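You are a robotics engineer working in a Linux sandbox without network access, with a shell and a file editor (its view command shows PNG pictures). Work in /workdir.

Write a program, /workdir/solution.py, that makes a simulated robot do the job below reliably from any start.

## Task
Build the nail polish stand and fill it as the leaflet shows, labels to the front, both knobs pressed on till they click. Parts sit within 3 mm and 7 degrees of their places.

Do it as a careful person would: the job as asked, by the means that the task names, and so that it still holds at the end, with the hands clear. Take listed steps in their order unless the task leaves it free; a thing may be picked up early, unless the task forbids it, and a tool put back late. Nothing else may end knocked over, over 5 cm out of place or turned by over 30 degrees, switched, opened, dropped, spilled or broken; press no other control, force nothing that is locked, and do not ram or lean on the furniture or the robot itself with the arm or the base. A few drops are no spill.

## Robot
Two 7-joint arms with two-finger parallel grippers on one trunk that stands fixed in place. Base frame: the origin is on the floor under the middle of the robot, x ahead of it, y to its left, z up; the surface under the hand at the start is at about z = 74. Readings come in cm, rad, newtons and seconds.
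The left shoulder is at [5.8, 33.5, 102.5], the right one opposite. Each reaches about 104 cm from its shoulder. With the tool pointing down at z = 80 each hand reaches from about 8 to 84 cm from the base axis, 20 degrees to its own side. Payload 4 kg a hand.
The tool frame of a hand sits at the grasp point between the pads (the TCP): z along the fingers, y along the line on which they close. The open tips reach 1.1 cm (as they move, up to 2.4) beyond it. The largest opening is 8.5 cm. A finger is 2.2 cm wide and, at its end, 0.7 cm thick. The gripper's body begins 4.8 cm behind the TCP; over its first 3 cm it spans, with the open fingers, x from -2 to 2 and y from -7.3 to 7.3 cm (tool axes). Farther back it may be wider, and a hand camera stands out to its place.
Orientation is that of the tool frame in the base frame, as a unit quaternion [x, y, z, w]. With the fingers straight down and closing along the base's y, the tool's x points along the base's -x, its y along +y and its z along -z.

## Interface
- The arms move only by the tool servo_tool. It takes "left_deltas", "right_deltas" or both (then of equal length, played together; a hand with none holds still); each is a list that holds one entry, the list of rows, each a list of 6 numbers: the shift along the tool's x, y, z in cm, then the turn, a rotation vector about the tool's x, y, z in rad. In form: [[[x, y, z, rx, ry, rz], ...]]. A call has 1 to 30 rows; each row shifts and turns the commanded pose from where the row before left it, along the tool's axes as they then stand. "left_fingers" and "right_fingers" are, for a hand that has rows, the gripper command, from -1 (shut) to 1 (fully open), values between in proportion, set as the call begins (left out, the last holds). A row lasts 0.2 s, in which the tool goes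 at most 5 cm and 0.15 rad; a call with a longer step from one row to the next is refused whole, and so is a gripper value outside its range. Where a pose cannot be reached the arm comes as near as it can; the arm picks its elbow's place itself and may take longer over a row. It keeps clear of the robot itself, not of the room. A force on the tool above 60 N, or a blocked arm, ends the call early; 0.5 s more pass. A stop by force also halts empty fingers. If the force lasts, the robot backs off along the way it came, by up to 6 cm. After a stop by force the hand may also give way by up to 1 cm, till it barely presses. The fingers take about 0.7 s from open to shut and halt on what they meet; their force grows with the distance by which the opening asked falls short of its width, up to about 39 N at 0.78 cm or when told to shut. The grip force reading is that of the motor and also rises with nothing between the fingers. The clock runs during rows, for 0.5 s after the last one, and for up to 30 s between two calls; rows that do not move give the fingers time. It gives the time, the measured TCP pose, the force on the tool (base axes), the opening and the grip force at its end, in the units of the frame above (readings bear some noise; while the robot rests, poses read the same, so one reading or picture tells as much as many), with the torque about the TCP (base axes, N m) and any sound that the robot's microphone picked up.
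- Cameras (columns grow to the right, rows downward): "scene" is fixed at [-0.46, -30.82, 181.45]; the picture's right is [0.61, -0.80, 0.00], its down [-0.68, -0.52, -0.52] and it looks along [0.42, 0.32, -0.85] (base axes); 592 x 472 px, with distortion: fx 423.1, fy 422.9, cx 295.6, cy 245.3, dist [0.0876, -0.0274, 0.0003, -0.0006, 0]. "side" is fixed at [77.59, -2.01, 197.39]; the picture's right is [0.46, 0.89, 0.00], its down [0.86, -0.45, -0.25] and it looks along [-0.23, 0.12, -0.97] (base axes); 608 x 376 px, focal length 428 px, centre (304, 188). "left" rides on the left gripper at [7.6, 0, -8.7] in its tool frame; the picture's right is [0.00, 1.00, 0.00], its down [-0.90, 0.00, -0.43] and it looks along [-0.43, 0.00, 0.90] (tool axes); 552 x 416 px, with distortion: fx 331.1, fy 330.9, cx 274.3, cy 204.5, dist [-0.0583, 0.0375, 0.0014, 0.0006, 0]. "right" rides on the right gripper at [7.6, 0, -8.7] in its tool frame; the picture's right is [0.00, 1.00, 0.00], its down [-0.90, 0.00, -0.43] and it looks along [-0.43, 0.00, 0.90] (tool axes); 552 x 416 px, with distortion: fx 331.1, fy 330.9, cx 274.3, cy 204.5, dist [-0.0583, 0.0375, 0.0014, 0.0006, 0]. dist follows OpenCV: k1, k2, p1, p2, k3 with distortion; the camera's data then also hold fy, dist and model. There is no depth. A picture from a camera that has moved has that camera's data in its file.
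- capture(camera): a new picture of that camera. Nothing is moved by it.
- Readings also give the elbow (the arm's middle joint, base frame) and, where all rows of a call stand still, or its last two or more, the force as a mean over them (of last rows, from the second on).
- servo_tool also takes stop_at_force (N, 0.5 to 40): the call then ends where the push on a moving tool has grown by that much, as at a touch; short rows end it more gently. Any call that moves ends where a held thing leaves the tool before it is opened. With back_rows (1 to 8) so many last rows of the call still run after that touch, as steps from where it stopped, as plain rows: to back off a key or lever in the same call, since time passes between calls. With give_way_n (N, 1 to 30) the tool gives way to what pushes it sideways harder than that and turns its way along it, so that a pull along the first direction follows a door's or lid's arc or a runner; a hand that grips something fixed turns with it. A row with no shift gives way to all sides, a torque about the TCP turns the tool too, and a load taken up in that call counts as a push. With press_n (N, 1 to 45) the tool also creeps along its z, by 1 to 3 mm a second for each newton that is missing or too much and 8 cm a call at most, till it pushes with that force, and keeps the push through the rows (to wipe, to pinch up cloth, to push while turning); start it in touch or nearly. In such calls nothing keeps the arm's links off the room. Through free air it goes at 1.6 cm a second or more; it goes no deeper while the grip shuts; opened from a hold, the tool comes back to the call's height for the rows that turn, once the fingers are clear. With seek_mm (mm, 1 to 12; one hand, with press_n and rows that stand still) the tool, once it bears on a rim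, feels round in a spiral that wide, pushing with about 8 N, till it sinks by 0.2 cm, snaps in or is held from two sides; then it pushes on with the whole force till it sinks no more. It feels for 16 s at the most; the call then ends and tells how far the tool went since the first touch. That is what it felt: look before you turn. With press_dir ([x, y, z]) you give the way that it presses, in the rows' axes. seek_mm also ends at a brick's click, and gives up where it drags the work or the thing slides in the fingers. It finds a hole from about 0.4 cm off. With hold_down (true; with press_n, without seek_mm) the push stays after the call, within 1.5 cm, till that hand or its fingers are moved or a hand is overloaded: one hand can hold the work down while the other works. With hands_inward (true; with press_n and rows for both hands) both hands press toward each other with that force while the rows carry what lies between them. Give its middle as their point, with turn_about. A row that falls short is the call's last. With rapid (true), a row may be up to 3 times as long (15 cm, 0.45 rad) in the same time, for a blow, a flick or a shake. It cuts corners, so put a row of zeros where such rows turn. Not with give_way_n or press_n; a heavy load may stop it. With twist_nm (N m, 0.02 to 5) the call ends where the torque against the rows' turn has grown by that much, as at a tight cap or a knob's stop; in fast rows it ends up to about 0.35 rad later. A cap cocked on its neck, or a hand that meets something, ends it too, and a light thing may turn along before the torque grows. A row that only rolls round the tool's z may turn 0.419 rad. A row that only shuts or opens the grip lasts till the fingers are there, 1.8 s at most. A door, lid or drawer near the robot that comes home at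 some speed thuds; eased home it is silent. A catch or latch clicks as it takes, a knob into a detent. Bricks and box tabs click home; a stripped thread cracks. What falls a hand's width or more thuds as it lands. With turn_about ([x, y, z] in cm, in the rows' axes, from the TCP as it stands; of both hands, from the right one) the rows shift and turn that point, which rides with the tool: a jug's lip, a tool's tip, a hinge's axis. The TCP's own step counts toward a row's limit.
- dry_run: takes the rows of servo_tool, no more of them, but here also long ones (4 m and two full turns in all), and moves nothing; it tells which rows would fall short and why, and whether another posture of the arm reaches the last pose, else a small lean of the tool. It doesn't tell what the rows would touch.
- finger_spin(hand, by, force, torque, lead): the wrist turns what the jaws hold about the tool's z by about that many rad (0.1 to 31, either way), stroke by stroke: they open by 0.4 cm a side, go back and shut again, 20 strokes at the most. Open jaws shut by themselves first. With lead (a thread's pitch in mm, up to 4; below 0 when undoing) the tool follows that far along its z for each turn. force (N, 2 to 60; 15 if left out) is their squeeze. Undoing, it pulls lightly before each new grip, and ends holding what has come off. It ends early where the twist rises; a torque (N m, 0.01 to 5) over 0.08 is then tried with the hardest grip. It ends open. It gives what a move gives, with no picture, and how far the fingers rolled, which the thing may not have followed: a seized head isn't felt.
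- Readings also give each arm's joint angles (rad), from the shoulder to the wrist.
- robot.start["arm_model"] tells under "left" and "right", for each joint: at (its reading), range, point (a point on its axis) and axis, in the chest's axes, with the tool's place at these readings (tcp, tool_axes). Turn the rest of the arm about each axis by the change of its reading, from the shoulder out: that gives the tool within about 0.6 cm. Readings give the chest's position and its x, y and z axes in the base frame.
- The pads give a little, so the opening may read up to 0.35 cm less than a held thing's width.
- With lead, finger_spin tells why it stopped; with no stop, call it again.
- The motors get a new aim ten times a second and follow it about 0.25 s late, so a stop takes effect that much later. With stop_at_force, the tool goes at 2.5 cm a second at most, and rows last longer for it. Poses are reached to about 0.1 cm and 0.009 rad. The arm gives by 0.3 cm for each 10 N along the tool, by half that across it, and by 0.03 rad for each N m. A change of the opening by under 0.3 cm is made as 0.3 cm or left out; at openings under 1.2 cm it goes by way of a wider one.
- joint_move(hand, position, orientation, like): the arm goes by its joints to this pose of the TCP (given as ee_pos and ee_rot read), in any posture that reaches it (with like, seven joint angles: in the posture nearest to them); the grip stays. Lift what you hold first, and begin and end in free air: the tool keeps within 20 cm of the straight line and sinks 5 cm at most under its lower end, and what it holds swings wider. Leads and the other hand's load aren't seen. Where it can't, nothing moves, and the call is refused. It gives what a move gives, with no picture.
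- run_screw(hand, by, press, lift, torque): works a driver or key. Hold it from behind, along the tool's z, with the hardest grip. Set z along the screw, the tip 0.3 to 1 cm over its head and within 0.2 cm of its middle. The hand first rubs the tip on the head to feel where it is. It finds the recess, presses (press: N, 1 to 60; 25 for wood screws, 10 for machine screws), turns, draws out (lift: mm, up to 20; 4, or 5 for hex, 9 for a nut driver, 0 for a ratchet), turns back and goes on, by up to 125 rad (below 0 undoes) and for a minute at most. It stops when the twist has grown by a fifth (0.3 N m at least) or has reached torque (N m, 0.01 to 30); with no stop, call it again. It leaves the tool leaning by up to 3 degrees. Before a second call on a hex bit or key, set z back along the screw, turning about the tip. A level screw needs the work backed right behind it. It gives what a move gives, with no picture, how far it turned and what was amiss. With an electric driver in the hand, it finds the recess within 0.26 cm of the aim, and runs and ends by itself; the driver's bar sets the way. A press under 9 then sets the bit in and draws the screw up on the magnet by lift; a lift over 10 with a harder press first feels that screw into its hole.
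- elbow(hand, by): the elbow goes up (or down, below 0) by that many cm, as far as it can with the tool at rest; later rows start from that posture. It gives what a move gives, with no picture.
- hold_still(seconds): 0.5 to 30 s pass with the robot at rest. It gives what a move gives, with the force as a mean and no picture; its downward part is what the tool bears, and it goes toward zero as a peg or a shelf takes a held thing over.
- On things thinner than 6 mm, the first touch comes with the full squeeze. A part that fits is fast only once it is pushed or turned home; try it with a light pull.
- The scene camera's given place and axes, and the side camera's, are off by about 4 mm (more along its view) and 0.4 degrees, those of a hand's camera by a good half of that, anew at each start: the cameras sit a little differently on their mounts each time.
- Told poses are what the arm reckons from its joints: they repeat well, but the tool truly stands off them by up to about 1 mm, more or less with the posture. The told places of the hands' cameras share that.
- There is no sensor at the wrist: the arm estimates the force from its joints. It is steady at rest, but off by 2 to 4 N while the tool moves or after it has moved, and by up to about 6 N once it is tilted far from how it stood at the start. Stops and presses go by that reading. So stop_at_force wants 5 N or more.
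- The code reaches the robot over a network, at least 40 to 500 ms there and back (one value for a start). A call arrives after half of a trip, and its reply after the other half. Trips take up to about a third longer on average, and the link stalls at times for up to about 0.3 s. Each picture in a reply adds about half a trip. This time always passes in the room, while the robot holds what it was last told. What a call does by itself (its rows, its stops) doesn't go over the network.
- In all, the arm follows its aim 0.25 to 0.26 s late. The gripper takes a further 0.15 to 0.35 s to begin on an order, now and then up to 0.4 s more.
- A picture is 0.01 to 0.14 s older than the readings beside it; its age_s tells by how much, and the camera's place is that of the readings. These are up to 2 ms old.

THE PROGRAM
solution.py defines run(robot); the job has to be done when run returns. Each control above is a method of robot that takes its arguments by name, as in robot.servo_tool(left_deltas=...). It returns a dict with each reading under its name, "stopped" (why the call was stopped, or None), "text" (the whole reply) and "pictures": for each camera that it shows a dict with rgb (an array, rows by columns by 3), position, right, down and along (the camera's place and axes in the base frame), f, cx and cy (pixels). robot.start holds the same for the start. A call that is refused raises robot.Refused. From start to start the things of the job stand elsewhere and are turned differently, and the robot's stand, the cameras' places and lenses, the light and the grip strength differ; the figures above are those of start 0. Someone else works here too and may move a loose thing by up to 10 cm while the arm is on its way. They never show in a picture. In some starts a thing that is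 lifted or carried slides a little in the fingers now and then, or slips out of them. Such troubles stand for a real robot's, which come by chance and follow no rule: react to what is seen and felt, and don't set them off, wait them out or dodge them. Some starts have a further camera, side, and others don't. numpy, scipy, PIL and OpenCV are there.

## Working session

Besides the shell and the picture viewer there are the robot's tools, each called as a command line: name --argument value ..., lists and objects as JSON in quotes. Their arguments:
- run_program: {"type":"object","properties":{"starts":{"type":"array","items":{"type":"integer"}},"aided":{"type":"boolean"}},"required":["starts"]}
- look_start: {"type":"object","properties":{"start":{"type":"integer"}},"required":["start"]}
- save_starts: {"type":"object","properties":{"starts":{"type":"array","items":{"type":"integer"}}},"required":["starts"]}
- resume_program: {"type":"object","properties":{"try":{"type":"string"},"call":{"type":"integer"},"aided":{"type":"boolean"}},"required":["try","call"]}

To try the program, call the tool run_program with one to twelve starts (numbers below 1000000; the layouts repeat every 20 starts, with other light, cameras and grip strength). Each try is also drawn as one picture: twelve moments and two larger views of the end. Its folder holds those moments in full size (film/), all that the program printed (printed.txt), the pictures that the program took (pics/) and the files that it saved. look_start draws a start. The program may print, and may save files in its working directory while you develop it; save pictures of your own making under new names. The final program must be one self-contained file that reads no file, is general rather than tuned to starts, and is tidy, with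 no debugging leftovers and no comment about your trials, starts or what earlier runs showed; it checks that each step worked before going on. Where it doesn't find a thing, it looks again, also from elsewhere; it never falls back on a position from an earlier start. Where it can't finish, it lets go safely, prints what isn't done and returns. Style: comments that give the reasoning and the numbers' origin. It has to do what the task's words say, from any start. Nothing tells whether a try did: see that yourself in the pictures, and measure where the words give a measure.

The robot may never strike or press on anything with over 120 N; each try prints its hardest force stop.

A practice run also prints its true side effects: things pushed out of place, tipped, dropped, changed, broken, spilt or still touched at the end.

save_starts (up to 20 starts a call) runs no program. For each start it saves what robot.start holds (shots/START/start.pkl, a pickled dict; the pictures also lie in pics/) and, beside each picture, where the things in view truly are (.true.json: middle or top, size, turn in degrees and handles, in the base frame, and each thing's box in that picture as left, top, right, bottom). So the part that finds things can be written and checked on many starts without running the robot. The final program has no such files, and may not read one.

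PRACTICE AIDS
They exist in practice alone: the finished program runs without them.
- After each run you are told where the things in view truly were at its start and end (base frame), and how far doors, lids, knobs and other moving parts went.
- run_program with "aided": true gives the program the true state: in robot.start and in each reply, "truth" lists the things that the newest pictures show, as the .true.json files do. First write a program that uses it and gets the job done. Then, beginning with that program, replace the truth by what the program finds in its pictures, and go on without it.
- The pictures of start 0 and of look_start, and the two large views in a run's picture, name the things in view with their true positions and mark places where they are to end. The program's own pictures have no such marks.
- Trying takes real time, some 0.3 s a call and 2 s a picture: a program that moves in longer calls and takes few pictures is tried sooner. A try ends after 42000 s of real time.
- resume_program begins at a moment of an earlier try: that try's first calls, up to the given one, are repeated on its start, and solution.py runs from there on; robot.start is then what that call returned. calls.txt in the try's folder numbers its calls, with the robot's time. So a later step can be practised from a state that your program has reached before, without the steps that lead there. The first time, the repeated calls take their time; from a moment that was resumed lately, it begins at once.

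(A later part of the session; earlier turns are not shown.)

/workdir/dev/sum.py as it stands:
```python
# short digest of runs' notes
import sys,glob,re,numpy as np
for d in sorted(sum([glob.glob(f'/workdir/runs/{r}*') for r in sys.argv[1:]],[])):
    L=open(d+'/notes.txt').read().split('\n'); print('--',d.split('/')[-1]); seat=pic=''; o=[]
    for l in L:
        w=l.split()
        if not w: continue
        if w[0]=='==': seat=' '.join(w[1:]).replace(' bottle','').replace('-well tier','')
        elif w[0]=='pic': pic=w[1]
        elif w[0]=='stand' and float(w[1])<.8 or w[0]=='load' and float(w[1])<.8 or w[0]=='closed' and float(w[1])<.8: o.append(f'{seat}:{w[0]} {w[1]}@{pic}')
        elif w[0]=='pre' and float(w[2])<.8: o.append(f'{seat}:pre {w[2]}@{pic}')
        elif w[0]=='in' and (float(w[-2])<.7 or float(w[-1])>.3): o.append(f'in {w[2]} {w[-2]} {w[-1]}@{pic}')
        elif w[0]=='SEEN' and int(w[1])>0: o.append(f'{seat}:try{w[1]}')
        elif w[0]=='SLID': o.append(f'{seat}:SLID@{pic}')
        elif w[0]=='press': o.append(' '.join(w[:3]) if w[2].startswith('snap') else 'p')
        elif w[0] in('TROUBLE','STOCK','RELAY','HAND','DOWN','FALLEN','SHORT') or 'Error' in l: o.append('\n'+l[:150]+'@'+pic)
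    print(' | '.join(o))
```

```bash
cd /workdir && python3 dev/sum.py 027 | cut -c1-220 | head -150
```

```text
-- 027_start112

STOCK 89.9 21 []@13 | three:stand 0.73@26 | three:stand 0.77@27 | black:closed 0.72@56 | black:load 0.73@57 | black:SLID@57 | black:load 0.72@60 | black:SLID@60 | black:try1 | black:load 0.78@61 | black:load 0.58@62 | bl
SHORT rise left [0.100 0.200 2.700 0.200 1.100 0.600] [0.557, 0.937, -1.456, 1.21, 0.923, 1.703, 2.461]@110 | p | press 25 snap | 
SHORT rise right [-0.100  0.100  1.200 -0.200  0.200 -0.200] [-2.225, -0.463, -2.285, 1.461, -0.356, 1.375, -1.651]@115 | in knob 0.68 0.17@117
-- 027_start88

STOCK 87.9 21 []@13 | knob:load 0.74@103 | knob:SLID@103 | press 15 snap | 
SHORT rise left [ 0.400  0.000  1.200  0.200  0.400 -0.100] [0.656, 0.733, 0.361, 0.885, -0.415, 1.349, -2.433]@103 | press 15 snap | 
SHORT rise left [ 0.000  0.100  1.000  0.600  0.300 -0.100] [-0.019, 0.848, -0.932, 0.855, 0.651, 1.663, 3.04]@108
-- 027_start91

STOCK 75.6 21 []@13 | p | press 25 snap | 
SHORT rise right [ 0.600 -0.100  1.900 -0.700  1.300  0.000] [0.07, 0.819, -0.918, 0.991, 0.698, 1.33, 2.827]@103 | press 15 snap | 
SHORT rise left [ 0.300  0.100  1.100 -0.100  1.200  0.000] [0.045, 0.677, -0.635, 1.08, 0.524, 1.272, 2.562]@108
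-- 027_start93

STOCK 73.8 21 []@13 | black:closed 0.74@56 | black:SLID@57 | orange:SLID@88 | knob:closed 0.0@102 | 
TROUBLE the knob was not between the fingers 755.9@102 | 
FALLEN knob [30.928 -1.663 74.920] [-0.000 -0.000  1.000]@121 | 
STOCK 877.6 21 []@121 | press 15 snap | 
SHORT rise right [-0.000  0.000  1.100  0.500 -0.900 -0.000] [0.271, 0.606, -0.106, 1.073, 0.066, 1.477, 0.471]@125 | p | p | p | p | 
TROUBLE the knob does not click 963.3@130 | knob:load 0.25@131 | knob:SLID@131 | 
DOWN knob [34.000  4.000 75.070] [0.000 0.000 1.000]@131 | 
SHORT put_down right [ 0.900 -1.300  2.200  2.100  1.300 -1.000] [0.913, 0.82, -0.339, 1.703, 0.658, 0.922, 0.721]@131 | in header 0.94 0.36@145 | 
STOCK 1058.8 21 []@145 | p | p | p | p | 
TROUBLE the knob does not click 1110.7@149 | knob:load 0.31@150 | knob:SLID@150 | 
DOWN knob [32.000 10.000 75.070] [0.000 0.000 1.000]@150 | 
SHORT put_down left [ -1.500  -3.900  -2.300 -14.700  -0.700 -31.000] [0.365, 0.846, -0.695, 1.656, 0.585, 1.272, -0.044]@150 | 
STOCK 1201.4 21 []@164 | p | p | p | p | 
TROUBLE the knob does not click 1248.5@168 | knob:load 0.3@169 | knob:SLID@169 | 
DOWN knob [ 56.000 -36.000  75.070] [0.000 0.000 1.000]@169 | 
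SHORT put_down right [ 0.400  0.500  3.200 -0.500 -1.900  0.200] [0.11, 1.033, 0.349, 1.206, -0.253, 1.314, 0.236]@169
-- 027_start96

STOCK 80.6 21 []@13 | 
TROUBLE the side slipped out of the fingers 190.7@20 | 
FALLEN side [66.146 17.027 75.163] [-0.997 -0.083 -0.000]@38 | 
STOCK 320.9 21 []@38 | 
RELAY side left 3.9 5.7 [-2.073 -6.087  3.050] [-0.081 -0.154 -0.985]@38 | 
HAND side left [ 0.038 -0.712 -0.702] [ 0.038  0.713 -0.700]@40 | 
DOWN side [42.000 14.000 84.725] [0.000 0.000 1.000]@43 | 
FALLEN side [42.057 14.088 84.690] [-0.000 -0.000  1.000]@48 | side:load 0.74@51 | side:SLID@51 | four:load 0.73@62 | four:SLID@62 | in back 1.0 0.35@73 | header:load 0.78@127 | p | p | p | p | 
TROUBLE the knob does not click 1222.1@133 | knob:load 0.61@134 | knob:SLID@134 | 
DOWN knob [ 44.000 -14.000  75.070] [0.000 0.000 1.000]@134 | 
SHORT put_down left [-0.200  0.800  3.200 -1.100  0.000  0.200] [0.635, 1.056, -0.546, 1.204, 0.541, 1.045, 0.871]@134 | 
STOCK 1325.4 21 []@148 | p | p | p | p | 
TROUBLE the knob does not click 1369.0@152 | knob:load 0.67@153 | knob:SLID@153 | 
DOWN knob [ 36.000 -12.000  75.070] [0.000 0.000 1.000]@153 | 
SHORT put_down right [ 0.400  0.500 -0.300  0.900 -0.700 13.400] [0.363, 0.592, -0.363, 2.059, 0.391, 0.576, 0.85]@153 | 
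STOCK 1472.4 21 []@167 | p | p | p | p | 
TROUBLE the knob does not click 1514.2@171 | knob:load 0.37@172 | knob:SLID@172 | 
DOWN knob [ 50.000 -22.000  75.070] [0.000 0.000 1.000]@172 | 
SHORT put_down right [-0.400 -0.000  2.700 -0.100 -0.600  0.200] [0.414, 0.728, 0.255, 1.834, -0.284, 0.628, 0.536]@172
-- 027_start99

STOCK 94.3 21 []@13 | black:load 0.4@56 | black:SLID@56 | in black 0.35 0.13@94 | 
TROUBLE the black bottle is not in its place 885.5@94 | in black 0.36 0.2@108 | 
FALLEN black bottle [56.057 -2.925 87.693] [-0.009 -0.627  0.779]@113 | 
STOCK 1054.8 21 []@113 | 
RELAY black bottle right 1.45 3.25 [-0.027  0.000  7.640] [-0.049  0.625 -0.779]@113 | 
DOWN black bottle [ 56.000 -18.000  77.800] [0.000 0.000 1.000]@115 | 
FALLEN black bottle [ 55.937 -17.868  77.798] [-0.000 -0.000  1.000]@120 | in header 0.99 0.64@131 | 
TROUBLE the header did not stay in its place 1274.7@131 | 
STOCK 1366.5 21 []@145 | p | press 25 snap | 
SHORT rise right [-0.200 -0.100  1.600  0.300 -0.600 -0.100] [0.436, 0.553, -0.169, 1.182, 0.086, 1.414, 0.003]@149 | p | p | press 35 snap | 
SHORT rise right [ 1.000  0.300  2.900  0.300  1.600 -0.500] [0.117, 0.92, -0.866, 0.784, 0.681, 1.36, 3.04]@154
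```

```bash
cd /workdir && cat src/70_job.py
```

```text
# ---------------------------------------------------------------- the job

class Job(Tidier):
    def hover_over(self, seat):
        """Where a part waits for a look: above its seat, and clear in front of steps and posts."""
        return self.base.world() @ shift(0, -1.6, seat.depth + SLIDE) @ seat.pose

    def fetch(self, seat):
        """Picks up a part for the seat. Returns the arm that holds it."""
        for _ in range(10):
            self.tidy()
            things = [t for t in self.loose() if (t.shape, t.colour) == (seat.shape, seat.colour)]
            if not things:
                raise Trouble(f"the {seat} is not to be seen")
            plan = self.plan(things, seat)
            if plan is None:
                self.free(things[0])
                continue
            arm, thing, grasp, opening, spin = plan
            self.make_way(arm)
            arm.travel(lookout(thing, grasp))
            view, before = self.look(arm), thing.pose
            share = settle([view], thing, self.things)
            note('pre', arm.name, round(share, 2), sv(before, thing.pose), 'grasp', grasp.pose[:3, 2], opening)
            if share < FOUND:
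                raise self.lose(thing, "is not where it was")
            if seat.shape is not BOTTLE or self.face_label([view], thing):
                self.pick(arm, thing, grasp, opening, share)
                thing.pose = arm.hold = thing.pose @ inv(spin)
                return arm
        raise Trouble(f"the {seat} can't be taken the right way round")

    def measure(self, arm):
        """Finds the stand and the hand's load anew, both in the same picture."""
        view = self.look(arm)
        if self.fit_load(view, arm) < 0.5:
            raise Trouble(f"the {arm.load} has shifted in the fingers")
        self.fit_stand(view)

    def miss(self, thing, seat):
        """How far each joint of the thing is from its place, in the stand's axes."""
        return apply(inv(self.base.world() @ seat.actual()) @ thing.world(), seat.joints) - seat.joints

    def align(self, arm, seat, offset):
        """Brings the load over its joint; returns whether it got there without a touch.

        The arm stops anywhere within a millimetre, which is twice the joints' play, so it steps
        aside and comes back until the readings say that it has stopped well.
        """
        goal = self.base.world() @ shift(offset + (seat.depth + 0.35) * Z) @ seat.actual() @ inv(arm.load.pose)
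        above, front = shift(0.4 * Z) @ goal, -self.base.world()[:3, 1]
        for attempt in range(16):
            aside = shift(0.5 * front) @ above @ turn(np.sin(attempt * np.arange(2, 5)) * DEG)
            if arm.move(aside, above, above, goal, stride=1.0, stop_at_force=TOUCH):
                return False
            arm.reckon()
            miss = np.abs(self.miss(arm.load, seat) - offset)[:, :2].max()
            if miss < (0.045 if seat.shape is BOTTLE else 0.03) + 0.002 * attempt:
                break
        note('    align', attempt, round(miss, 3))
        return True

    def lower(self, arm, seat):
        """Lowers the load into its seat; where it meets a rim, it tries again in a widening spiral."""
        for attempt in range(12):
            self.measure(arm)
            offset = apply(turn(2.4 * attempt * Z), 0.055 * np.sqrt(max(attempt - 1, 0)) * X)
            if self.align(arm, seat, offset):
                f = arm.read('force')
                arm.rise(-0.1 - self.miss(arm.load, seat)[:, 2].mean(), stride=0.2, stop_at_force=TOUCH)
                note('lowered', self.miss(arm.load, seat).ravel(), np.subtract(arm.read('force'), f))
                self.measure(arm)
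                note('SEEN', attempt, self.miss(arm.load, seat).ravel())
                miss = np.abs(self.miss(arm.load, seat))
                if miss.mean(0).max() < 0.35 and miss.max() < seat.depth / 2:
                    return
            arm.rise(max(seat.depth + 1.5 - self.miss(arm.load, seat)[:, 2].min(), 1.0), stride=0.5)
        raise Trouble(f"the {seat} does not go in")

    def press_home(self, arm):
        """Presses a knob no harder than it takes to make it click; returns whether it did."""
        for force in (15, 25, 35, 45):
            if "snap" not in self.sounds:
                w = arm.world()
                arm.press(force)
                note('press', force, self.sounds, arm.read('force'), self.readings.get(arm.name + '_mean force'), (arm.world() - w)[:3, 3], self.readings['clock'])
        return "snap" in self.sounds

    def insert(self, arm, seat):
        arm.travel(self.hover_over(seat) @ inv(arm.load.pose))
        self.sounds = ""
        self.lower(arm, seat)
        if seat.shape is KNOB and not self.press_home(arm):
            raise Trouble("the knob does not click")
        seat.thing = arm.load
        self.let_go(arm, seat.actual(), self.base)
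        view = self.look(arm)
        self.fit_stand(view)
        if not self.in_place([view], seat):
            raise Trouble(f"the {seat} did not stay in its place")
        note('PLACED', seat, self.readings['clock'])

    def inspect(self):
        """Looks at the whole stand from the front, with both dowels in sight."""
        poses = [self.base.world() @ tool_pose((0, DOWEL_Y, DOWEL_TOP), 90 * DEG, lean * DEG) @ shift(4, 0, -11)
                 for lean in (25, 35, 15, 45, 0)]
        arm, pose = min(((a, p) for p in poses for a in self.arms), key=lambda o: max(o[0].strain(o[1]), 0.95))
        self.make_way(arm)
        arm.travel(pose)
        view = self.look(arm)
        self.fit_stand(view)
        for seat in self.seats:
            if seat.thing and not self.in_place([view], seat):
                raise Trouble(f"the {seat} is not in its place")

    def build(self):
        for seat in self.seats:
            if seat.thing is None:
                note('==', seat)
                if seat.shape is HEADER:
                    self.inspect()
                self.insert(self.fetch(seat), seat)
        self.inspect()

    def empty_hands(self):
        for arm in sorted(self.arms, key=lambda a: a.load is not None):
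            if arm.load:
                self.unload(arm)
            arm.rise(max(0.0, OVERHEAD - arm.aim[2, 3]))
            arm.grip(WIDE)

    def retire(self):
        """Leaves the hands empty and clear. A load that can't be taken anywhere is lowered till it bears."""
        for last in False, False, True:
            with contextlib.suppress(Trouble, self.robot.Refused):
                for arm in self.arms:
                    if last and arm.load:
                        arm.rise(TABLE + 2.5 - arm.aim[2, 3], stride=0.4, stop_at_force=TOUCH)
                        self.let_go(arm, arm.load.world(), None)
                self.empty_hands()
                return self.make_way(None)

    def work(self):
        """Builds the stand. After any trouble it looks at everything anew, while that gets it further."""
        for arm in self.arms:
            arm.unfold()
        most, setbacks = 0, 0
        while setbacks < 3:
            try:
                self.empty_hands()
                self.take_stock()
                self.build()
                break
            except (Trouble, self.robot.Refused) as trouble:
                print(f"Looking anew: {trouble}.")
                note('TROUBLE', trouble, self.readings['clock'])
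                setbacks = 1 if len(self.fitted()) > most else setbacks + 1
                self.whim = 0.3 * (setbacks - 1)
                most = max(most, len(self.fitted()))
        self.retire()
        left = [str(s) for s in self.seats if s.thing is None]
        print("Not in place: " + ", ".join(left) if left else "The stand is built and filled.")


def run(robot):
    Job(robot).work()
```

```bash
cd /workdir && cat src/30_arm.py
```

```text
# ---------------------------------------------------------------- arms

STILL = [0.0] * 6
WIDE = 8.5
POSTURE = [-1.05, 0.4, -0.6, 1.37, 0.18, 1.7, 2.9]      # at rest: elbow up and a little out
FELL_SHORT = "the arm fell short"
SCATTER = np.diag([0.04] * 3 + [0.003] * 3) ** 2    # of where a tool comes to rest about its aim


class Trouble(Exception):
    """A step did not work out; it may be tried again."""


def tool_pose(point, heading, lean=0.0):
    """Fingers down, the camera looking toward heading; with lean, the tips point that way too."""
    return shift(point) @ turn(heading * Z) @ turn((np.pi - lean) * Y)


@functools.cache
def hand_points(opening):
    return skin([*PALM, *finger_boxes(opening)])


class Relief:
    """The height of whatever stands on the table, widened by a margin, in cells of 1 mm."""

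    def __init__(self, cards, things, margin):
        cards = ndimage.maximum_filter(cards.astype(np.float32), 2 * int(margin / MAP_CELL) + 3)
        self.heights = cv2.resize(cards, None, fx=3, fy=3, interpolation=cv2.INTER_NEAREST)
        solids = []
        for thing in things:
            pose = thing.world()
            wider = np.outer((-margin, margin), 1 - pose[2, :3] ** 2)
            solids += [apply(pose, grid(*(b + wider).T)) for b in thing.shape.boxes]
        for corners in sorted(solids, key=lambda c: c[:, 2].max()):
            cv2.fillConvexPoly(self.heights, cv2.convexHull(self.cells(corners)[:, ::-1]), corners[:, 2].max())

    def cells(self, points):
        cells = (points[:, :2] - MAP_CORNER) * 3 / MAP_CELL + 1.5
        return np.clip(cells, 0, np.array(self.heights.shape) - 1).astype(np.int32)

    def at(self, points):
        return self.heights[tuple(self.cells(points).T)]

    def lack(self, points):
        """By how much the points would have to rise to clear everything."""
        return (self.at(points) - points[:, 2]).max()


def arch_over(heights):
    """The lowest curve without dips that stays above the heights."""
    n, out = len(heights), np.array(heights, float)
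    for i in range(n - 1):
        out[i + 1] = out[i] + max((out[i + 1:] - out[i]) / np.arange(1, n - i))
    return out


class Arm:
    """One arm: the pose that it was last told, how far its wrist is wound, and its load."""

    def __init__(self, cell, name):
        self.cell, self.name = cell, name
        self.sign = 1 if name == "left" else -1
        self.shoulder = np.array([5.8, 33.5 * self.sign, 102.5])
        self.rest = tool_pose((32, 54 * self.sign, 108), 40 * DEG * self.sign, -15 * DEG)
        self.aim, self.heading, self.doubt = self.world(), 0.0, SCATTER
        self.load = None
        self.hold = None        # the load's pose in the hand when it last sat firmly
        self.slack = 0.0        # how much lower than that it may hang
        self.source = None      # the tool's pose where it picked the load up

    def read(self, what):
        return self.cell.readings[f"{self.name}_{what}"]

    def world(self, view=None):
        if view is not None:
            return view.tools[self.name]
        return shift(self.read("ee_pos")) @ turn(Rotation.from_quat(self.read("ee_rot")).as_rotvec())

    # A course is (x, y, z, heading, two tilts). Its heading counts whole turns, because the
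    # last joint stops just short of a full one: at the heading that points from the shoulder.

    def course(self, pose, near):
        axis = np.cross(-Z, pose[:3, 2])
        tilt = unit(axis) * np.arctan2(norm(axis), -pose[2, 2])
        heading = near + wrap(yaw_of(turn(-tilt) @ pose) + np.pi - near)
        return np.r_[pose[:3, 3], heading, apply(turn(-heading * Z), tilt)[:2]]

    @staticmethod
    def pose(course):
        return shift(course[:3]) @ turn(course[3] * Z) @ turn(np.r_[course[4:], 0]) @ turn(np.pi * Y)

    def winding(self, course):
        x, y, _ = course[:3] - self.shoulder
        return self.sign * (course[3] - np.arctan2(y, x))

    def unwound(self, pose):
        """The pose's course within the wrist's range; the elbow can make up 25 degrees."""
        course = self.course(pose, self.heading)
        while self.winding(course) < -25 * DEG:
            course[3] += 2 * np.pi * self.sign
        while self.winding(course) > 345 * DEG:
            course[3] -= 2 * np.pi * self.sign
        return course

    def strain(self, pose):
        """Below 1 where the arm reaches the pose; the lengths are those of the arm's model."""
        wrist = apply(pose, -30.95 * Z) - self.shoulder
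        upper, lower, far = 42.08, 31.45, norm(wrist)
        at_other_arm = pose[1, 3] * self.sign < -32 or norm((wrist + self.shoulder * (0, 2, 0))[:2]) < 26
        if not 26 < far < 72.5 or at_other_arm or self.cell.at_shelf(wrist + self.shoulder):
            return 2.0
        along = (upper ** 2 - lower ** 2 + far ** 2) / (2 * far)
        elbow = wrist * along / far + unit(Z - wrist * wrist[2] / far ** 2) * np.sqrt(upper ** 2 - along ** 2)
        bend = np.arccos(np.clip(unit(wrist - elbow) @ pose[:3, 2], -1, 1))
        return max(far / 72.0, 1.26 - far / 100, bend / 1.97)

    def marks(self, courses, stride):
        """Courses from the aim through the given ones, at most stride cm and 0.14 rad apart."""
        marks = [self.course(self.aim, self.heading)]
        for course in courses:
            way = course - marks[-1]
            count = int(max(norm(way[:3]) / stride, (abs(way[3]) + norm(way[4:])) / 0.14) - 1e-6) + 1
            marks += list(np.linspace(marks[-1], course, count + 1)[1:])
        return np.array(marks)

    def rows(self, marks):
        return [step_between(self.pose(a), self.pose(b)).tolist() for a, b in zip(marks, marks[1:])]

    def servo(self, rows, **options):
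        return self.cell.call("servo_tool", **{f"{self.name}_deltas": [rows]}, **options)

    def follow(self, courses, stride=4.5, **options):
        """Goes through the courses. Returns why it stopped early, or None."""
        marks = self.marks(courses, stride)
        for first in range(0, len(marks) - 1, 30):
            passed = marks[first:first + 31]
            stopped = self.servo(self.rows(passed), **options)
            now = passed[-1]
            if stopped:
                # The commanded pose stays on the rows' line, as far along as the tool got.
                line = np.linspace(passed[:-1], passed[1:], 100).reshape(-1, 6)
                off = line - self.course(self.world(), self.heading)
                off[:, 3:] = 10 * wrap(off[:, 3:])
                now = line[np.argmin(norm(off))]
            off = step_between(self.pose(now), self.world())
            if norm(off[:3]) > 0.5 or norm(off[3:]) > 0.03:
                # An arm that fell short or backed off goes on from where it stands.
                now, stopped = self.course(self.world(), now[3]), stopped or FELL_SHORT
            way = now[:3] - passed[0, :3]
            self.doubt = lever(way) @ self.doubt @ lever(way).T + SCATTER * (norm(way) / 50 + bool(stopped))
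            self.aim, self.heading = self.pose(now), now[3]
            self.check_load(stopped)
            if stopped:
                return stopped
        return None

    def check_load(self, stopped):
        if self.load and stopped:
            self.grip(0)        # gives the fingers time to shut if they are empty
        if self.load and self.read("grip_width") < 0.4:
            thing, self.load = self.load, None
            raise self.cell.lose(thing, "slipped out of the fingers")

    def reckon(self):
        """Corrects the aim by the reading in free air. Rows are relative, so their errors add up."""
        here = self.world()
        off = np.r_[(here - self.aim)[:3, 3], Rotation.from_matrix(here[:3, :3] @ self.aim[:3, :3].T).as_rotvec()]
        gain = self.doubt @ np.linalg.inv(self.doubt + SCATTER)
        off, at = gain @ off, self.aim[:3, 3]
        self.aim = shift(at + off[:3]) @ turn(off[3:]) @ shift(-at) @ self.aim
        self.doubt = self.doubt - gain @ self.doubt

    def move(self, *poses, **options):
        return self.follow([self.course(p, self.heading) for p in poses], **options)

    def grip(self, opening):
        self.servo([STILL], **{f"{self.name}_fingers": float(np.clip(2 * opening / WIDE - 1, -1, 1))})

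    def press(self, force):
        """Pushes straight down, however the tool leans."""
        self.servo([STILL] * 8, press_n=force, press_dir=(-self.aim[2, :3]).tolist())
        self.aim, self.doubt = self.world(), 4 * SCATTER

    def points(self):
        """The hand and its load as points in the tool frame."""
        points = hand_points(self.read("grip_width"))
        return points if self.load is None else np.vstack([points, apply(self.load.pose, self.load.shape.skin)])

    def arch(self, start, end, bow):
        """Courses that lead straight up, over everything on the way and straight down; bow is added midway."""
        clearance = self.slack if self.load else 1.2
        way = np.abs(end - start) + 2 * np.abs(bow)
        count = 3 * int(max(norm(way[:2]), norm(way[3:]) / 0.04) / 3) + 4
        line = np.linspace(start, end, count) + np.outer(np.sin(np.linspace(0, np.pi, count)), bow)
        relief, points = self.cell.relief(1.2), self.points()
        line[:, 2] = arch_over([c[2] + max(0, relief.lack(apply(self.pose(c), points)) + clearance) for c in line])
        # The arm cuts corners by its delay, so it waits at both.
        return np.array([line[0], line[0], *line[::3], line[-1], line[-1], end])

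    def route(self, pose):
        """The straightest way to the pose that is in reach all along; if need be the hand stands upright midway."""
        start, end, options = self.course(self.aim, self.heading), self.unwound(pose), []
        for bow in [STILL] + [np.r_[x, 0, 0, 0, -(start + end)[4:] / 2] for x in (0, 8, -8)]:
            courses = self.arch(start, end, bow)
            options.append((sum(self.strain(self.pose(c)) >= 1 for c in courses), courses))
            if options[-1][0] == 0:
                break
        return min(options, key=lambda o: o[0])[1]

    def in_reach(self, courses):
        marks = self.marks(courses, 4.5)
        rows = self.rows(marks[np.unique(np.linspace(0, len(marks) - 1, 31).astype(int))])
        return "fall short" not in self.cell.robot.dry_run(**{f"{self.name}_deltas": [rows]})["text"]

    def rise(self, by, **options):
        return self.move(shift(by * Z) @ self.aim, **options)

    def unfold(self):
        """Goes up and by its joints to the resting place, in a known posture."""
        self.rise(max(0.0, self.rest[2, 3] + 6 * bool(self.load) - self.aim[2, 3]))
        self.cell.call("joint_move", hand=self.name, position=self.rest[:3, 3].tolist(), like=POSTURE,
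                       orientation=Rotation.from_matrix(self.rest[:3, :3]).as_quat().tolist())
        self.aim, self.heading, self.doubt = self.world(), self.course(self.rest, 0.0)[3], SCATTER

    def travel(self, pose):
        for attempt in range(3):
            # Near the shoulder the upper arm may swing round its upright, toward the first joint's stop.
            if abs(self.read("joint angles")[0]) > 2.0 or attempt == 2:
                self.unfold()
            route = self.route(pose)
            # Rows are relative, so all that follow one that falls short go astray. Then the way is taken step by step.
            for leg in [route] if self.in_reach(route) else route[:, None]:
                stopped = self.follow(leg, stride=3.0 if self.load else 4.5)
                off = step_between(self.pose(leg[-1]), self.aim)
                if stopped not in (None, FELL_SHORT):
                    raise Trouble(stopped)
                if norm(off[:3]) + 10 * norm(off[3:]) > 3:
                    break
            if not stopped:
                return self.reckon()
        raise Trouble(FELL_SHORT)


class Cell:
    """The robot with its cameras, and all that is known to stand on the table."""

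    def __init__(self, robot):
        self.robot, self.readings = robot, robot.start
        self.left, self.right = self.arms = Arm(self, "left"), Arm(self, "right")
        self.mounts = {arm.name: Camera() for arm in self.arms}
        self.things = []
        self.cards = np.full(MAP_CELLS, TABLE)
        self.laid_out = None        # the outline of where the kit lay at first, which is sure to be table
        self.sounds = ""
        self.whim, self.rng = 0.0, np.random.default_rng(0)

    def other(self, arm):
        return self.right if arm is self.left else self.left

    def at_shelf(self, wrist):
        """Whether a wrist there, or the forearm that slopes down to it, comes within 6 cm of the wall shelf.

        The shelf is 130 cm up and begins 53 cm behind the table's edge, the kit 2 to 4 cm behind that edge.
        """
        under = wrist[0] + 6 - (self.laid_out.min_bound[0] + 49) if self.laid_out else 0
        return under > 0 and wrist[2] + 6 + under / 2 > 130

    def ranked(self, options):
        """Options (cost, ...) without their cost, the cheapest first. The whim keeps a retry from failing the same way."""
        return [o[1:] for o in sorted(options, key=lambda o: o[0] + self.whim * self.rng.normal())]

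    def call(self, control, **arguments):
        self.readings = getattr(self.robot, control)(**arguments)
        self.sounds += self.readings.get("heard") or ""
        return self.readings["stopped"]

    def lose(self, thing, why):
        """Forgets where a thing is, so that it is sought anew. Returns the Trouble to raise."""
        self.things.remove(thing)
        return Trouble(f"the {thing} {why}")

    def relief(self, margin, without=None):
        return Relief(self.cards, [t for t in self.things if t.parent not in self.arms and t is not without], margin)

    def look(self, arm):
        picture = self.robot.capture(camera=arm.name)["pictures"][arm.name]
        return View(picture, arm.name, self.mounts[arm.name], {a.name: a.world() for a in self.arms},
                    {a.name: a.read("grip_width") for a in self.arms})
```

```bash
cd /workdir && cat src/60_handle.py
```

```text
# ---------------------------------------------------------------- picking up and putting down

HOVER = 7.0         # above a grasp, the camera sees the whole part between the open fingers
SLIDE = 3.5         # how far a load may slide down and still be held: the pads are 3.7 long
TOUCH = 8.0         # N; the force reading wanders by up to 4 N in free air


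def lookout(thing, grasp):
    """Where the hand looks at a thing before it takes it; a label shows better from farther back."""
    return shift(HOVER * Z) @ thing.world() @ shift(0, -3.0 * (thing.shape is BOTTLE), 0) @ grasp.pose


def way_out(tool):
    """The steepest way up on which a thing between the open fingers stays clear of both."""
    return unit(Z - tool[2, 1] * tool[:3, 1])


class Handler(Surveyor):
    def plan(self, things, seat, without=None):
        """The best arm, thing, grasp, opening and turn that suit both ends of the way, or None."""
        here, options = self.relief(0.2, without), []
        for arm, thing, grasp, spin in itertools.product(self.arms, things, grasps(seat.shape), same_looks(seat.shape)):
            start, end = thing.world() @ grasp.pose, self.base.world() @ seat.pose @ spin @ grasp.pose
            strain = max(map(arm.strain, (start, lookout(thing, grasp), end, shift((seat.depth + 4) * Z) @ end)))
            if strain < 1:
                turning = abs(arm.unwound(start)[3] - arm.unwound(end)[3])
                cost = grasp.cost + 10 * max(0, strain - 0.92) + turning / 10 + norm((start - end)[:3, 3]) / 100
                options.append((cost + norm((start - arm.aim)[:3, 3]) / 200, arm, thing, grasp, spin))
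        for arm, thing, grasp, spin in self.ranked(options):
            end = self.base.world() @ seat.pose @ spin @ grasp.pose
            if here.lack(apply(end, hand_points(grasp.width + 1.0))) < 0:
                for opening in grasp.width + np.array([1.8, 1.2, 0.7]):
                    if here.lack(apply(thing.world() @ grasp.pose, hand_points(opening))) < 0:
                        return arm, thing, grasp, opening, spin
        return None

    def seize(self, arm, thing, grasp, opening, share):
        """Closes in on a thing of whose outline the hand has just seen that share; returns whether it holds it."""
        pose = thing.world() @ grasp.pose
        arm.reckon()
        if arm.move(pose, stride=0.5, stop_at_force=TOUCH):
            if norm((arm.world() - pose)[:3, 3]) > 0.3:
                return False
            arm.rise(0.2)
        arm.grip(0)
        note('grip', arm.read('grip_width'), arm.read('grasp_force'), sv(pose, arm.world()))
        before = thing.pose
        now = noted('closed', fit([self.look(arm)], [thing], {thing: [0.15, 0.15, 0.05, 0.02, 0.02, 0.1]}, self.things))
        thing.pose = before
        if abs(arm.read("grip_width") - grasp.width) > 0.4 or now < share - 0.25:
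            arm.grip(opening)
            return False
        thing.pose = arm.hold = inv(arm.world()) @ thing.world()
        thing.parent, arm.load, arm.slack, arm.source = arm, thing, SLIDE, pose
        return True

    def pick(self, arm, thing, grasp, opening, share):
        pose = thing.world() @ grasp.pose
        above = shift(HOVER * way_out(pose)) @ pose
        arm.grip(opening)
        arm.move(above)
        if not self.seize(arm, thing, grasp, opening, share):
            arm.move(above)
            raise self.lose(thing, "was not between the fingers")
        if arm.rise(2.0, stride=0.5):
            raise Trouble(f"the {thing} did not come up")

    def fit_load(self, view, arm):
        """Finds how the load lies in the fingers; returns the share of its outline that was found."""
        load = arm.load
        pivot = pads(arm.read("grip_width"))
        # The pads leave a load free to slide between them and to swing; a round cap may also turn.
        # Rail and header show little but their long edges, which say next to nothing about a swing.
        spread = {BOTTLE: [0.1, 0.1, 0.03, 0.01, 0.05, 0.15], KNOB: [0.2, 0.1, 0.03, 0.003, 0.03, 0.003],
                  RAIL: [0.1, 0.1, 0.05, 0.01, 0.002, 0.02], HEADER: [0.1, 0.1, 0.05, 0.01, 0.002, 0.02]}
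        spread = spread_about(inv(arm.hold) @ pivot, spread.get(load.shape, [0.1, 0.1, 0.05, 0.01, 0.02, 0.02]))

        def rate(share):
            """A label's print has edges enough to hold a wrong fit, so its light and dark count too."""
            return share * (likeness(view, load, self.things) if load.shape is BOTTLE else 1.0)

        firm = best_fit([view], load, [arm.hold], spread, self.things)
        note('  load', round(firm, 2), sv(inv(pivot) @ load.pose @ inv(arm.hold) @ pivot), round(rate(1), 2))
        if firm < 0.85 or norm(apply(load.pose - arm.hold, load.shape.middle)) > 0.2:
            # What hangs right under the pads doesn't swing when it slides.
            firm, swings = rate(firm), [0] if load.shape in (BOTTLE, KNOB) else span(0.24, 0.12)
            guesses = [shift(-slide * arm.world()[2, :3]) @ pivot @ turn(swing * Y) @ inv(pivot) @ arm.hold
                       for slide, swing in grid(np.arange(-0.9, 3.4, 0.3), swings)]
            slid = best_fit([view], load, guesses, spread * (1, 1, 6, 1, 1, 1), self.things, rate=rate)
            note('  loose', round(firm, 2), round(slid, 2), sv(inv(pivot) @ load.pose @ inv(arm.hold) @ pivot))
            if slid > 1.12 * firm > 0:
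                note('SLID')
                arm.hold = load.pose
        return best_fit([view], load, [arm.hold], spread, self.things)

    def let_go(self, arm, pose, parent):
        arm.load.pose, arm.load.parent, arm.load = pose, parent, None
        arm.grip(arm.read("grip_width") + 1.0)
        arm.rise(HOVER, stride=1.5)
        arm.grip(WIDE)

    def open_spots(self, arm, thing, grasp, lying):
        """Poses on the bare table for a thing that lies and is held as given; those with most room first."""
        relief, options = self.relief(0.8, without=thing), []
        room = ndimage.distance_transform_edt(relief.heights <= TABLE, MAP_CELL / 3)
        places = grid(np.arange(26, 66, 2), span(56, 2), [0])
        for yaw in np.arange(0, 360, 15) * DEG:
            points = (apply(turn(yaw * Z) @ lying, thing.shape.skin[::5]) + places[:, None]).reshape(-1, 3)
            clear = room[tuple(relief.cells(points).T)] * (self.laid_out.find_simplex(points[:, :2]) >= 0)
            to_edge = np.clip(points[:, 0] - self.laid_out.min_bound[0] + 2, 0, 8)
            clear = np.minimum(clear, to_edge).reshape(len(places), -1).min(1)
            for place, free in zip(places, clear):
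                if free > clear.max() / 3:
                    pose = shift(place) @ turn(yaw * Z) @ lying
                    tool = pose @ grasp.pose
                    strain = max(arm.strain(tool), arm.strain(shift(HOVER * Z) @ tool))
                    if strain < 1:
                        cost = 20 * max(0, strain - 0.9) - free / 2 + norm(tool[:3, 3] - thing.middle()) / 20
                        options.append((cost + abs(arm.winding(arm.unwound(tool)) - 2) / 4, pose, tool))
        hand = hand_points(grasp.width + 1.0)
        return (pose for pose, tool in self.ranked(options) if relief.lack(apply(tool, hand)) < 0.3)

    def resting_place(self, arm, thing, grasp):
        """Where to put a thing, or None: as near upright as the grasp allows, and best where it can be fetched from."""
        up = max((Z, X, -X, Y, -Y, -Z),
                 key=lambda u: rests_on(thing.shape, grasp, u) * (3 + 2 * u[2]) - grasp.pose[:3, 2] @ u)
        lying = resting(thing.shape, TABLE, np.pi * X if up[2] < 0 else np.cross(up, Z) * np.pi / 2)
        spots = list(itertools.islice(self.open_spots(arm, thing, grasp, lying), 150))
        seat = next(s for s in self.seats if (s.thing, s.shape, s.colour) == (None, thing.shape, thing.colour))
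        handy = (pose for pose in spots if up[2] > 0 and self.plan([Thing(thing.shape, pose)], seat, without=thing))
        return next(itertools.chain(handy, spots), None)

    def put_down(self, arm, pose):
        note('DOWN', arm.load, apply(pose, arm.load.shape.middle), pose[2, :3])
        arm.travel(shift(arm.slack * Z) @ pose @ inv(arm.load.pose))
        arm.rise(-arm.slack - 0.2, stride=0.2, stop_at_force=TOUCH)
        self.let_go(arm, pose, None)

    def unload(self, arm):
        """Puts down whatever the hand still holds after trouble, or else back where it came from."""
        if self.fit_load(self.look(arm), arm) < FOUND:
            arm.load.pose, arm.slack = arm.hold, SLIDE + arm.load.shape.radius / 2
        self.make_way(arm)
        pose = self.resting_place(arm, arm.load, Grasp(arm.read("grip_width"), inv(arm.load.pose), 0))
        self.put_down(arm, arm.source @ arm.load.pose if pose is None else pose)


# ---------------------------------------------------------------- setting fallen parts right

MEETING = (45, 0, 107)      # where the hands pass a part between them, well above the stand


class Tidier(Handler):
    def holds(self, thing):
        """The ways to pick a thing up as it lies: (arm, grasp, opening); the best for standing it up first."""
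        relief, pose, options = self.relief(0.2, without=thing), thing.world(), []
        for (point, line, width, cost), way, lean in itertools.product(pinches(thing.shape), (1, -1), span(50, 10)):
            across = way * pose[:3, :3] @ line
            down = unit(across[2] * across - Z)
            tool = pose_of(apply(pose, point), np.c_[np.cross(across, down), across, down]) @ turn(lean * DEG * Y)
            if abs(across[2]) > 0.7 or tool[2, 2] > -0.55:
                continue
            for opening in np.minimum(width + np.array([1.8, 1.0]), WIDE):
                hand = apply(tool @ inv(pads(width)), np.vstack([hand_points(width), hand_points(opening)]))
                lift = max(0, relief.lack(hand) + 0.15)
                raised = shift(lift * way_out(tool)) @ tool @ inv(pads(width))
                grasp = Grasp(width, inv(pose) @ raised, cost + 2 * lift + (lean / 45) ** 2 + (width + 1.8 - opening))
                # The tips have to get past the middle of a round body; a bottle's flat faces are higher.
                if lift < (1.1 if width == 2.6 else 0.45) and not hand_meets(thing.shape.boxes, grasp.pose, width + 0.9, 0.1):
                    slant = (np.arccos(-0.999 * grasp.pose[2, 2]) / (45 * DEG)) ** 2
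                    slant += 6 * (not rests_on(thing.shape, grasp, Z))
                    for arm in self.arms:
                        strain = max(arm.strain(raised), arm.strain(shift(HOVER * Z) @ raised))
                        if strain < 1:
                            options.append((grasp.cost + slant + 20 * max(0, strain - 0.9), arm, grasp, opening))
        return self.ranked(options)

    def meeting(self, giver, shape, held):
        """How a board in the giver's grasp can be offered for a grasp from above: (its pose, that grasp) or None."""
        taker, options = self.other(giver), []
        hand = np.concatenate([PALM, finger_boxes(held.width), finger_boxes(min(held.width + 1.5, WIDE))])
        for grasp in grasps(shape):
            apart = held.pose[:3, 2] - grasp.pose[:3, 2]
            if norm(apart) < 1.2 or any(hand_meets(hand, inv(held.pose) @ grasp.pose @ shift(-back * Z), grasp.width + 2.5, 0.4)
                                        for back in (0, 3, 6)):
                continue
            facing = pose_of((0, 0, 0), Rotation.align_vectors([-giver.sign * Y], [unit(apart)])[0].as_matrix())
            for angle in np.arange(0, 360, 15) * DEG:
                pose = shift(MEETING) @ turn(angle * Y) @ facing @ shift(-(held.pose + grasp.pose)[:3, 3] / 2)
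                tools = (giver, pose @ held.pose), (taker, pose @ grasp.pose)
                if all(a.strain(t) < 0.97 and t[2, 2] < 0.2 and 0 < a.winding(a.unwound(t)) < 320 * DEG for a, t in tools):
                    options.append((grasp.cost + sum(t[2, 2] + abs(t[0, 2]) for _, t in tools), pose, grasp))
        return next(iter(self.ranked(options)), None)

    def hand_over(self, giver, pose, grasp, place):
        """Passes the load, offered in that pose, into that grasp of the other hand, which is to put it in place."""
        taker, thing, opening = self.other(giver), giver.load, grasp.width + 2.5
        note('HAND', thing, giver.name, (pose @ inv(thing.pose))[:3, 2], (pose @ grasp.pose)[:3, 2])
        giver.travel(pose @ inv(thing.pose))
        ready = pose @ grasp.pose @ shift(-10 * Z)
        taker.travel(shift(15 * taker.sign * Y) @ ready)
        taker.travel(ready)
        view, pivot = self.look(taker), pads(giver.read("grip_width"))
        guesses = [pivot @ turn(sag * Y) @ inv(pivot) @ giver.hold for sag in span(0.6, 0.05)]
        share = best_fit([view, self.look(giver)], thing, guesses, anyhow(thing.shape, 0.3), [])
        note('  offered', round(share, 2), sv(inv(pivot) @ thing.pose @ inv(giver.hold) @ pivot))
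        held = Grasp(giver.read("grip_width"), inv(thing.pose), 0)
        taker.grip(opening)
        if (share < FOUND or taker.move(thing.world() @ grasp.pose @ shift(-HOVER * Z))
                or not self.seize(taker, thing, grasp, opening, fit([view], [thing], {}, [], (2,)))):
            self.withdraw(taker)
            raise Trouble(f"the {thing} could not be handed over")
        giver.load, taker.source = None, place @ grasp.pose
        giver.grip(held.width + 1.5)
        self.withdraw(giver)

    def withdraw(self, arm):
        back = arm.aim @ shift(-10 * Z)
        arm.move(back, shift(15 * arm.sign * Y) @ back, stride=2.0)
        arm.grip(WIDE)
        arm.travel(arm.rest)

    def relay(self, thing):
        """Brings a thing to an open spot and as near upright as one go can; returns False if no hold suits."""
        if thing.shape is KNOB:     # it is round, so its x axis may be taken to be the level one
            thing.pose = thing.pose @ turn(np.arctan2(-thing.pose[2, 0], thing.pose[2, 1]) * Z)
        holds = self.holds(thing)
        if not holds:
            return False
        (arm, grasp, opening), meeting = holds[0], None
        if thing.shape not in (BOTTLE, KNOB) and not rests_on(thing.shape, grasp, Z):
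            passes = ((hold, self.meeting(hold[0], thing.shape, hold[1])) for hold in holds[:80])
            (arm, grasp, opening), meeting = next((p for p in passes if p[1]), (holds[0], None))
        bearer, last_grasp = (self.other(arm), meeting[1]) if meeting else (arm, grasp)
        place = self.resting_place(bearer, thing, last_grasp)
        if place is None:
            return False
        pose = thing.world() @ grasp.pose
        note('RELAY', thing, arm.name, grasp.width, opening, grasp.pose[:3, 3], pose[:3, 2])
        self.make_way(arm)
        arm.travel(shift(HOVER * way_out(pose)) @ pose)
        share = noted('  there', fit([self.look(arm)], [thing], {thing: on_a_level(thing, 0.2, 0.03)}, self.things))
        if share < 0.5:
            raise self.lose(thing, "is not where it was")
        self.pick(arm, thing, grasp, opening, share)
        if meeting:
            self.hand_over(arm, *meeting, place)
        self.put_down(bearer, place)
        self.examine(thing)
        return True

    def free(self, thing):
        """Relays the thing, or if it is hemmed in, the nearest neighbour that can be moved."""
        near = sorted(self.loose(), key=lambda t: norm(t.points()[::5, None] - thing.points()[::5]).min())
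        if not any(self.relay(t) for t in near[:4]):
            raise Trouble(f"the hands find no hold on the {thing}")

    def tidy(self):
        for _ in range(3 * len(self.untidy()) + 3):
            if not self.untidy():
                return
            self.free(max(self.untidy(), key=lambda t: t.middle()[2]))
        raise Trouble("a part does not stay upright")
```

```bash
cd /workdir && grep -n "== .*knob" -A22 runs/027_start96/notes.txt | cut -c1-260 | head -90
```

```text
485:== knob
486-  pic 130 left fetch
487-pre left 0.98 [-0.004  0.002  0.002 -0.039  0.055 -4.655] grasp [ 0.000  0.000 -1.000] 4.0
488-grip 2.21 23.2 [ 0.070  0.020  0.016 -0.160 -0.191  0.048]
489-  pic 131 left seize
490-closed 0.95
491-  pic 132 left measure
492-  load 0.93 [ 0.033  0.032 -0.017  0.008  0.318  0.003] 1.0
493-  stand 0.9 [ 0.022  0.029 -0.063 -0.014] lean [ 0.030 -0.524]
494-    align 2 0.01
495-lowered [0.008 0.036 0.137 0.008 0.036 0.137] [ 1.000 -0.500  3.500]
496-  pic 133 left measure
497-  load 0.93 [ 0.001 -0.002 -0.037  0.003  0.421  0.003] 1.0
498-  stand 0.94 [-0.015 -0.004  0.013  0.001] lean [-0.030 -0.605]
499-SEEN 0 [0.007 0.047 0.140 0.007 0.047 0.140]
500-press 15  [-0.2, -0.7, 13.7] [-0.25, -0.3, 11.83] [ 0.050 -0.080 -0.360] 1215.0
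501-press 25  [-0.7, -0.3, 24.1] [-1.0, 0.34, 23.51] [ 0.050 -0.020  0.000] 1217.4
502-press 35  [-1.6, 1.0, 34.9] [-1.54, 0.87, 33.57] [ 0.070 -0.070 -0.010] 1219.7
503-press 45  [-2.3, 2.0, 45.6] [-2.4, 1.97, 43.94] [ 0.040 -0.080  0.000] 1222.1
504-TROUBLE the knob does not click 1222.1
505-  pic 134 left unload
506-  load 0.61 [-0.201  0.032 -0.022  0.025  1.634  0.001] 1.0
507-  loose 0.61 0.93 [ 0.023  0.040 -0.409  0.015 -0.234  0.002]
--
546:== knob
547-  pic 149 right fetch
548-pre right 0.89 [-0.029 -0.032 -0.000 -0.016  0.008 -6.803] grasp [ 0.000  0.000 -1.000] 4.0
549-grip 2.16 23.5 [ 0.021 -0.045  0.068 -0.046 -0.148  0.091]
550-  pic 150 right seize
551-closed 0.93
552-  pic 151 right measure
553-  load 0.93 [-0.002 -0.077  0.049 -0.005 -0.484 -0.001] 1.0
554-  stand 0.9 [-0.040  0.009  0.018  0.002] lean [ 0.065 -0.021]
555-    align 1 0.009
556-lowered [ 0.008  0.026 -0.007  0.008  0.026 -0.007] [-0.300 -1.200  4.100]
557-  pic 152 right measure
558-  load 0.95 [ 0.017 -0.069  0.024  0.006  0.443 -0.002] 1.0
559-  stand 0.9 [ 0.032 -0.073 -0.137 -0.001] lean [-0.035 -0.330]
560-SEEN 0 [-0.022  0.095  0.165 -0.022  0.095  0.165]
561-press 15  [-1.2, -3.5, 13.8] [-0.75, -4.03, 11.9] [ 0.050  0.030 -0.370] 1361.8
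562-press 25  [-1.9, -5.0, 25.8] [-1.82, -4.93, 23.77] [ 0.140 -0.010  0.000] 1364.2
563-press 35  [-2.5, -6.0, 35.2] [-2.48, -6.33, 34.09] [0.020 0.010 0.000] 1366.6
564-press 45  [-3.5, -8.2, 44.8] [-3.39, -7.52, 43.71] [ 0.120 -0.010 -0.010] 1369.0
565-TROUBLE the knob does not click 1369.0
566-  pic 153 right unload
567-  load 0.67 [-0.244 -0.059 -0.041 -0.014 -2.117  0.000] 1.0
568-  loose 0.67 0.95 [ 0.024 -0.066 -0.310 -0.004 -0.049 -0.003]
--
607:== knob
608-  pic 168 right fetch
609-pre right 0.9 [-0.016 -0.023  0.001  0.041  0.009 -2.069] grasp [ 0.000 -0.000 -1.000] 4.0
610-grip 2.16 23.5 [-0.012  0.039 -0.063 -0.036  0.019 -0.060]
611-  pic 169 right seize
612-closed 0.93
613-  pic 170 right measure
614-  load 0.93 [ 0.044  0.025  0.022 -0.002 -0.148 -0.000] 1.0
615-  stand 0.94 [ 0.008 -0.036 -0.015  0.011] lean [-0.039 -0.221]
616-    align 1 0.029
617-lowered [-0.027 -0.003  0.052 -0.027 -0.003  0.052] [-0.200  0.700  2.500]
618-  pic 171 right measure
619-  load 0.87 [ 0.043  0.019  0.020 -0.005 -0.005  0.001] 1.0
620-  stand 0.92 [-0.006  0.012  0.003  0.025] lean [ 0.060 -0.266]
621-SEEN 0 [-0.025 -0.037  0.055 -0.025 -0.037  0.055]
622-press 15  [-0.9, -2.1, 13.7] [-0.68, -2.25, 11.49] [ 0.060  0.050 -0.490] 1507.1
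623-press 25  [-1.7, -4.8, 25.1] [-1.67, -4.51, 23.58] [ 0.040  0.000 -0.010] 1509.4
624-press 35  [-2.2, -5.5, 34.7] [-2.46, -5.52, 33.78] [ 0.010 -0.010 -0.010] 1511.8
625-press 45  [-3.5, -7.3, 45.6] [-3.38, -7.09, 44.01] [ 0.080 -0.010 -0.010] 1514.2
626-TROUBLE the knob does not click 1514.2
627-  pic 172 right unload
628-  load 0.37 [-0.100  0.047 -0.002 -0.000 -0.113 -0.000] 1.0
629-  loose 0.37 0.95 [ 0.005  0.021 -0.472 -0.042  0.392  0.001]
```

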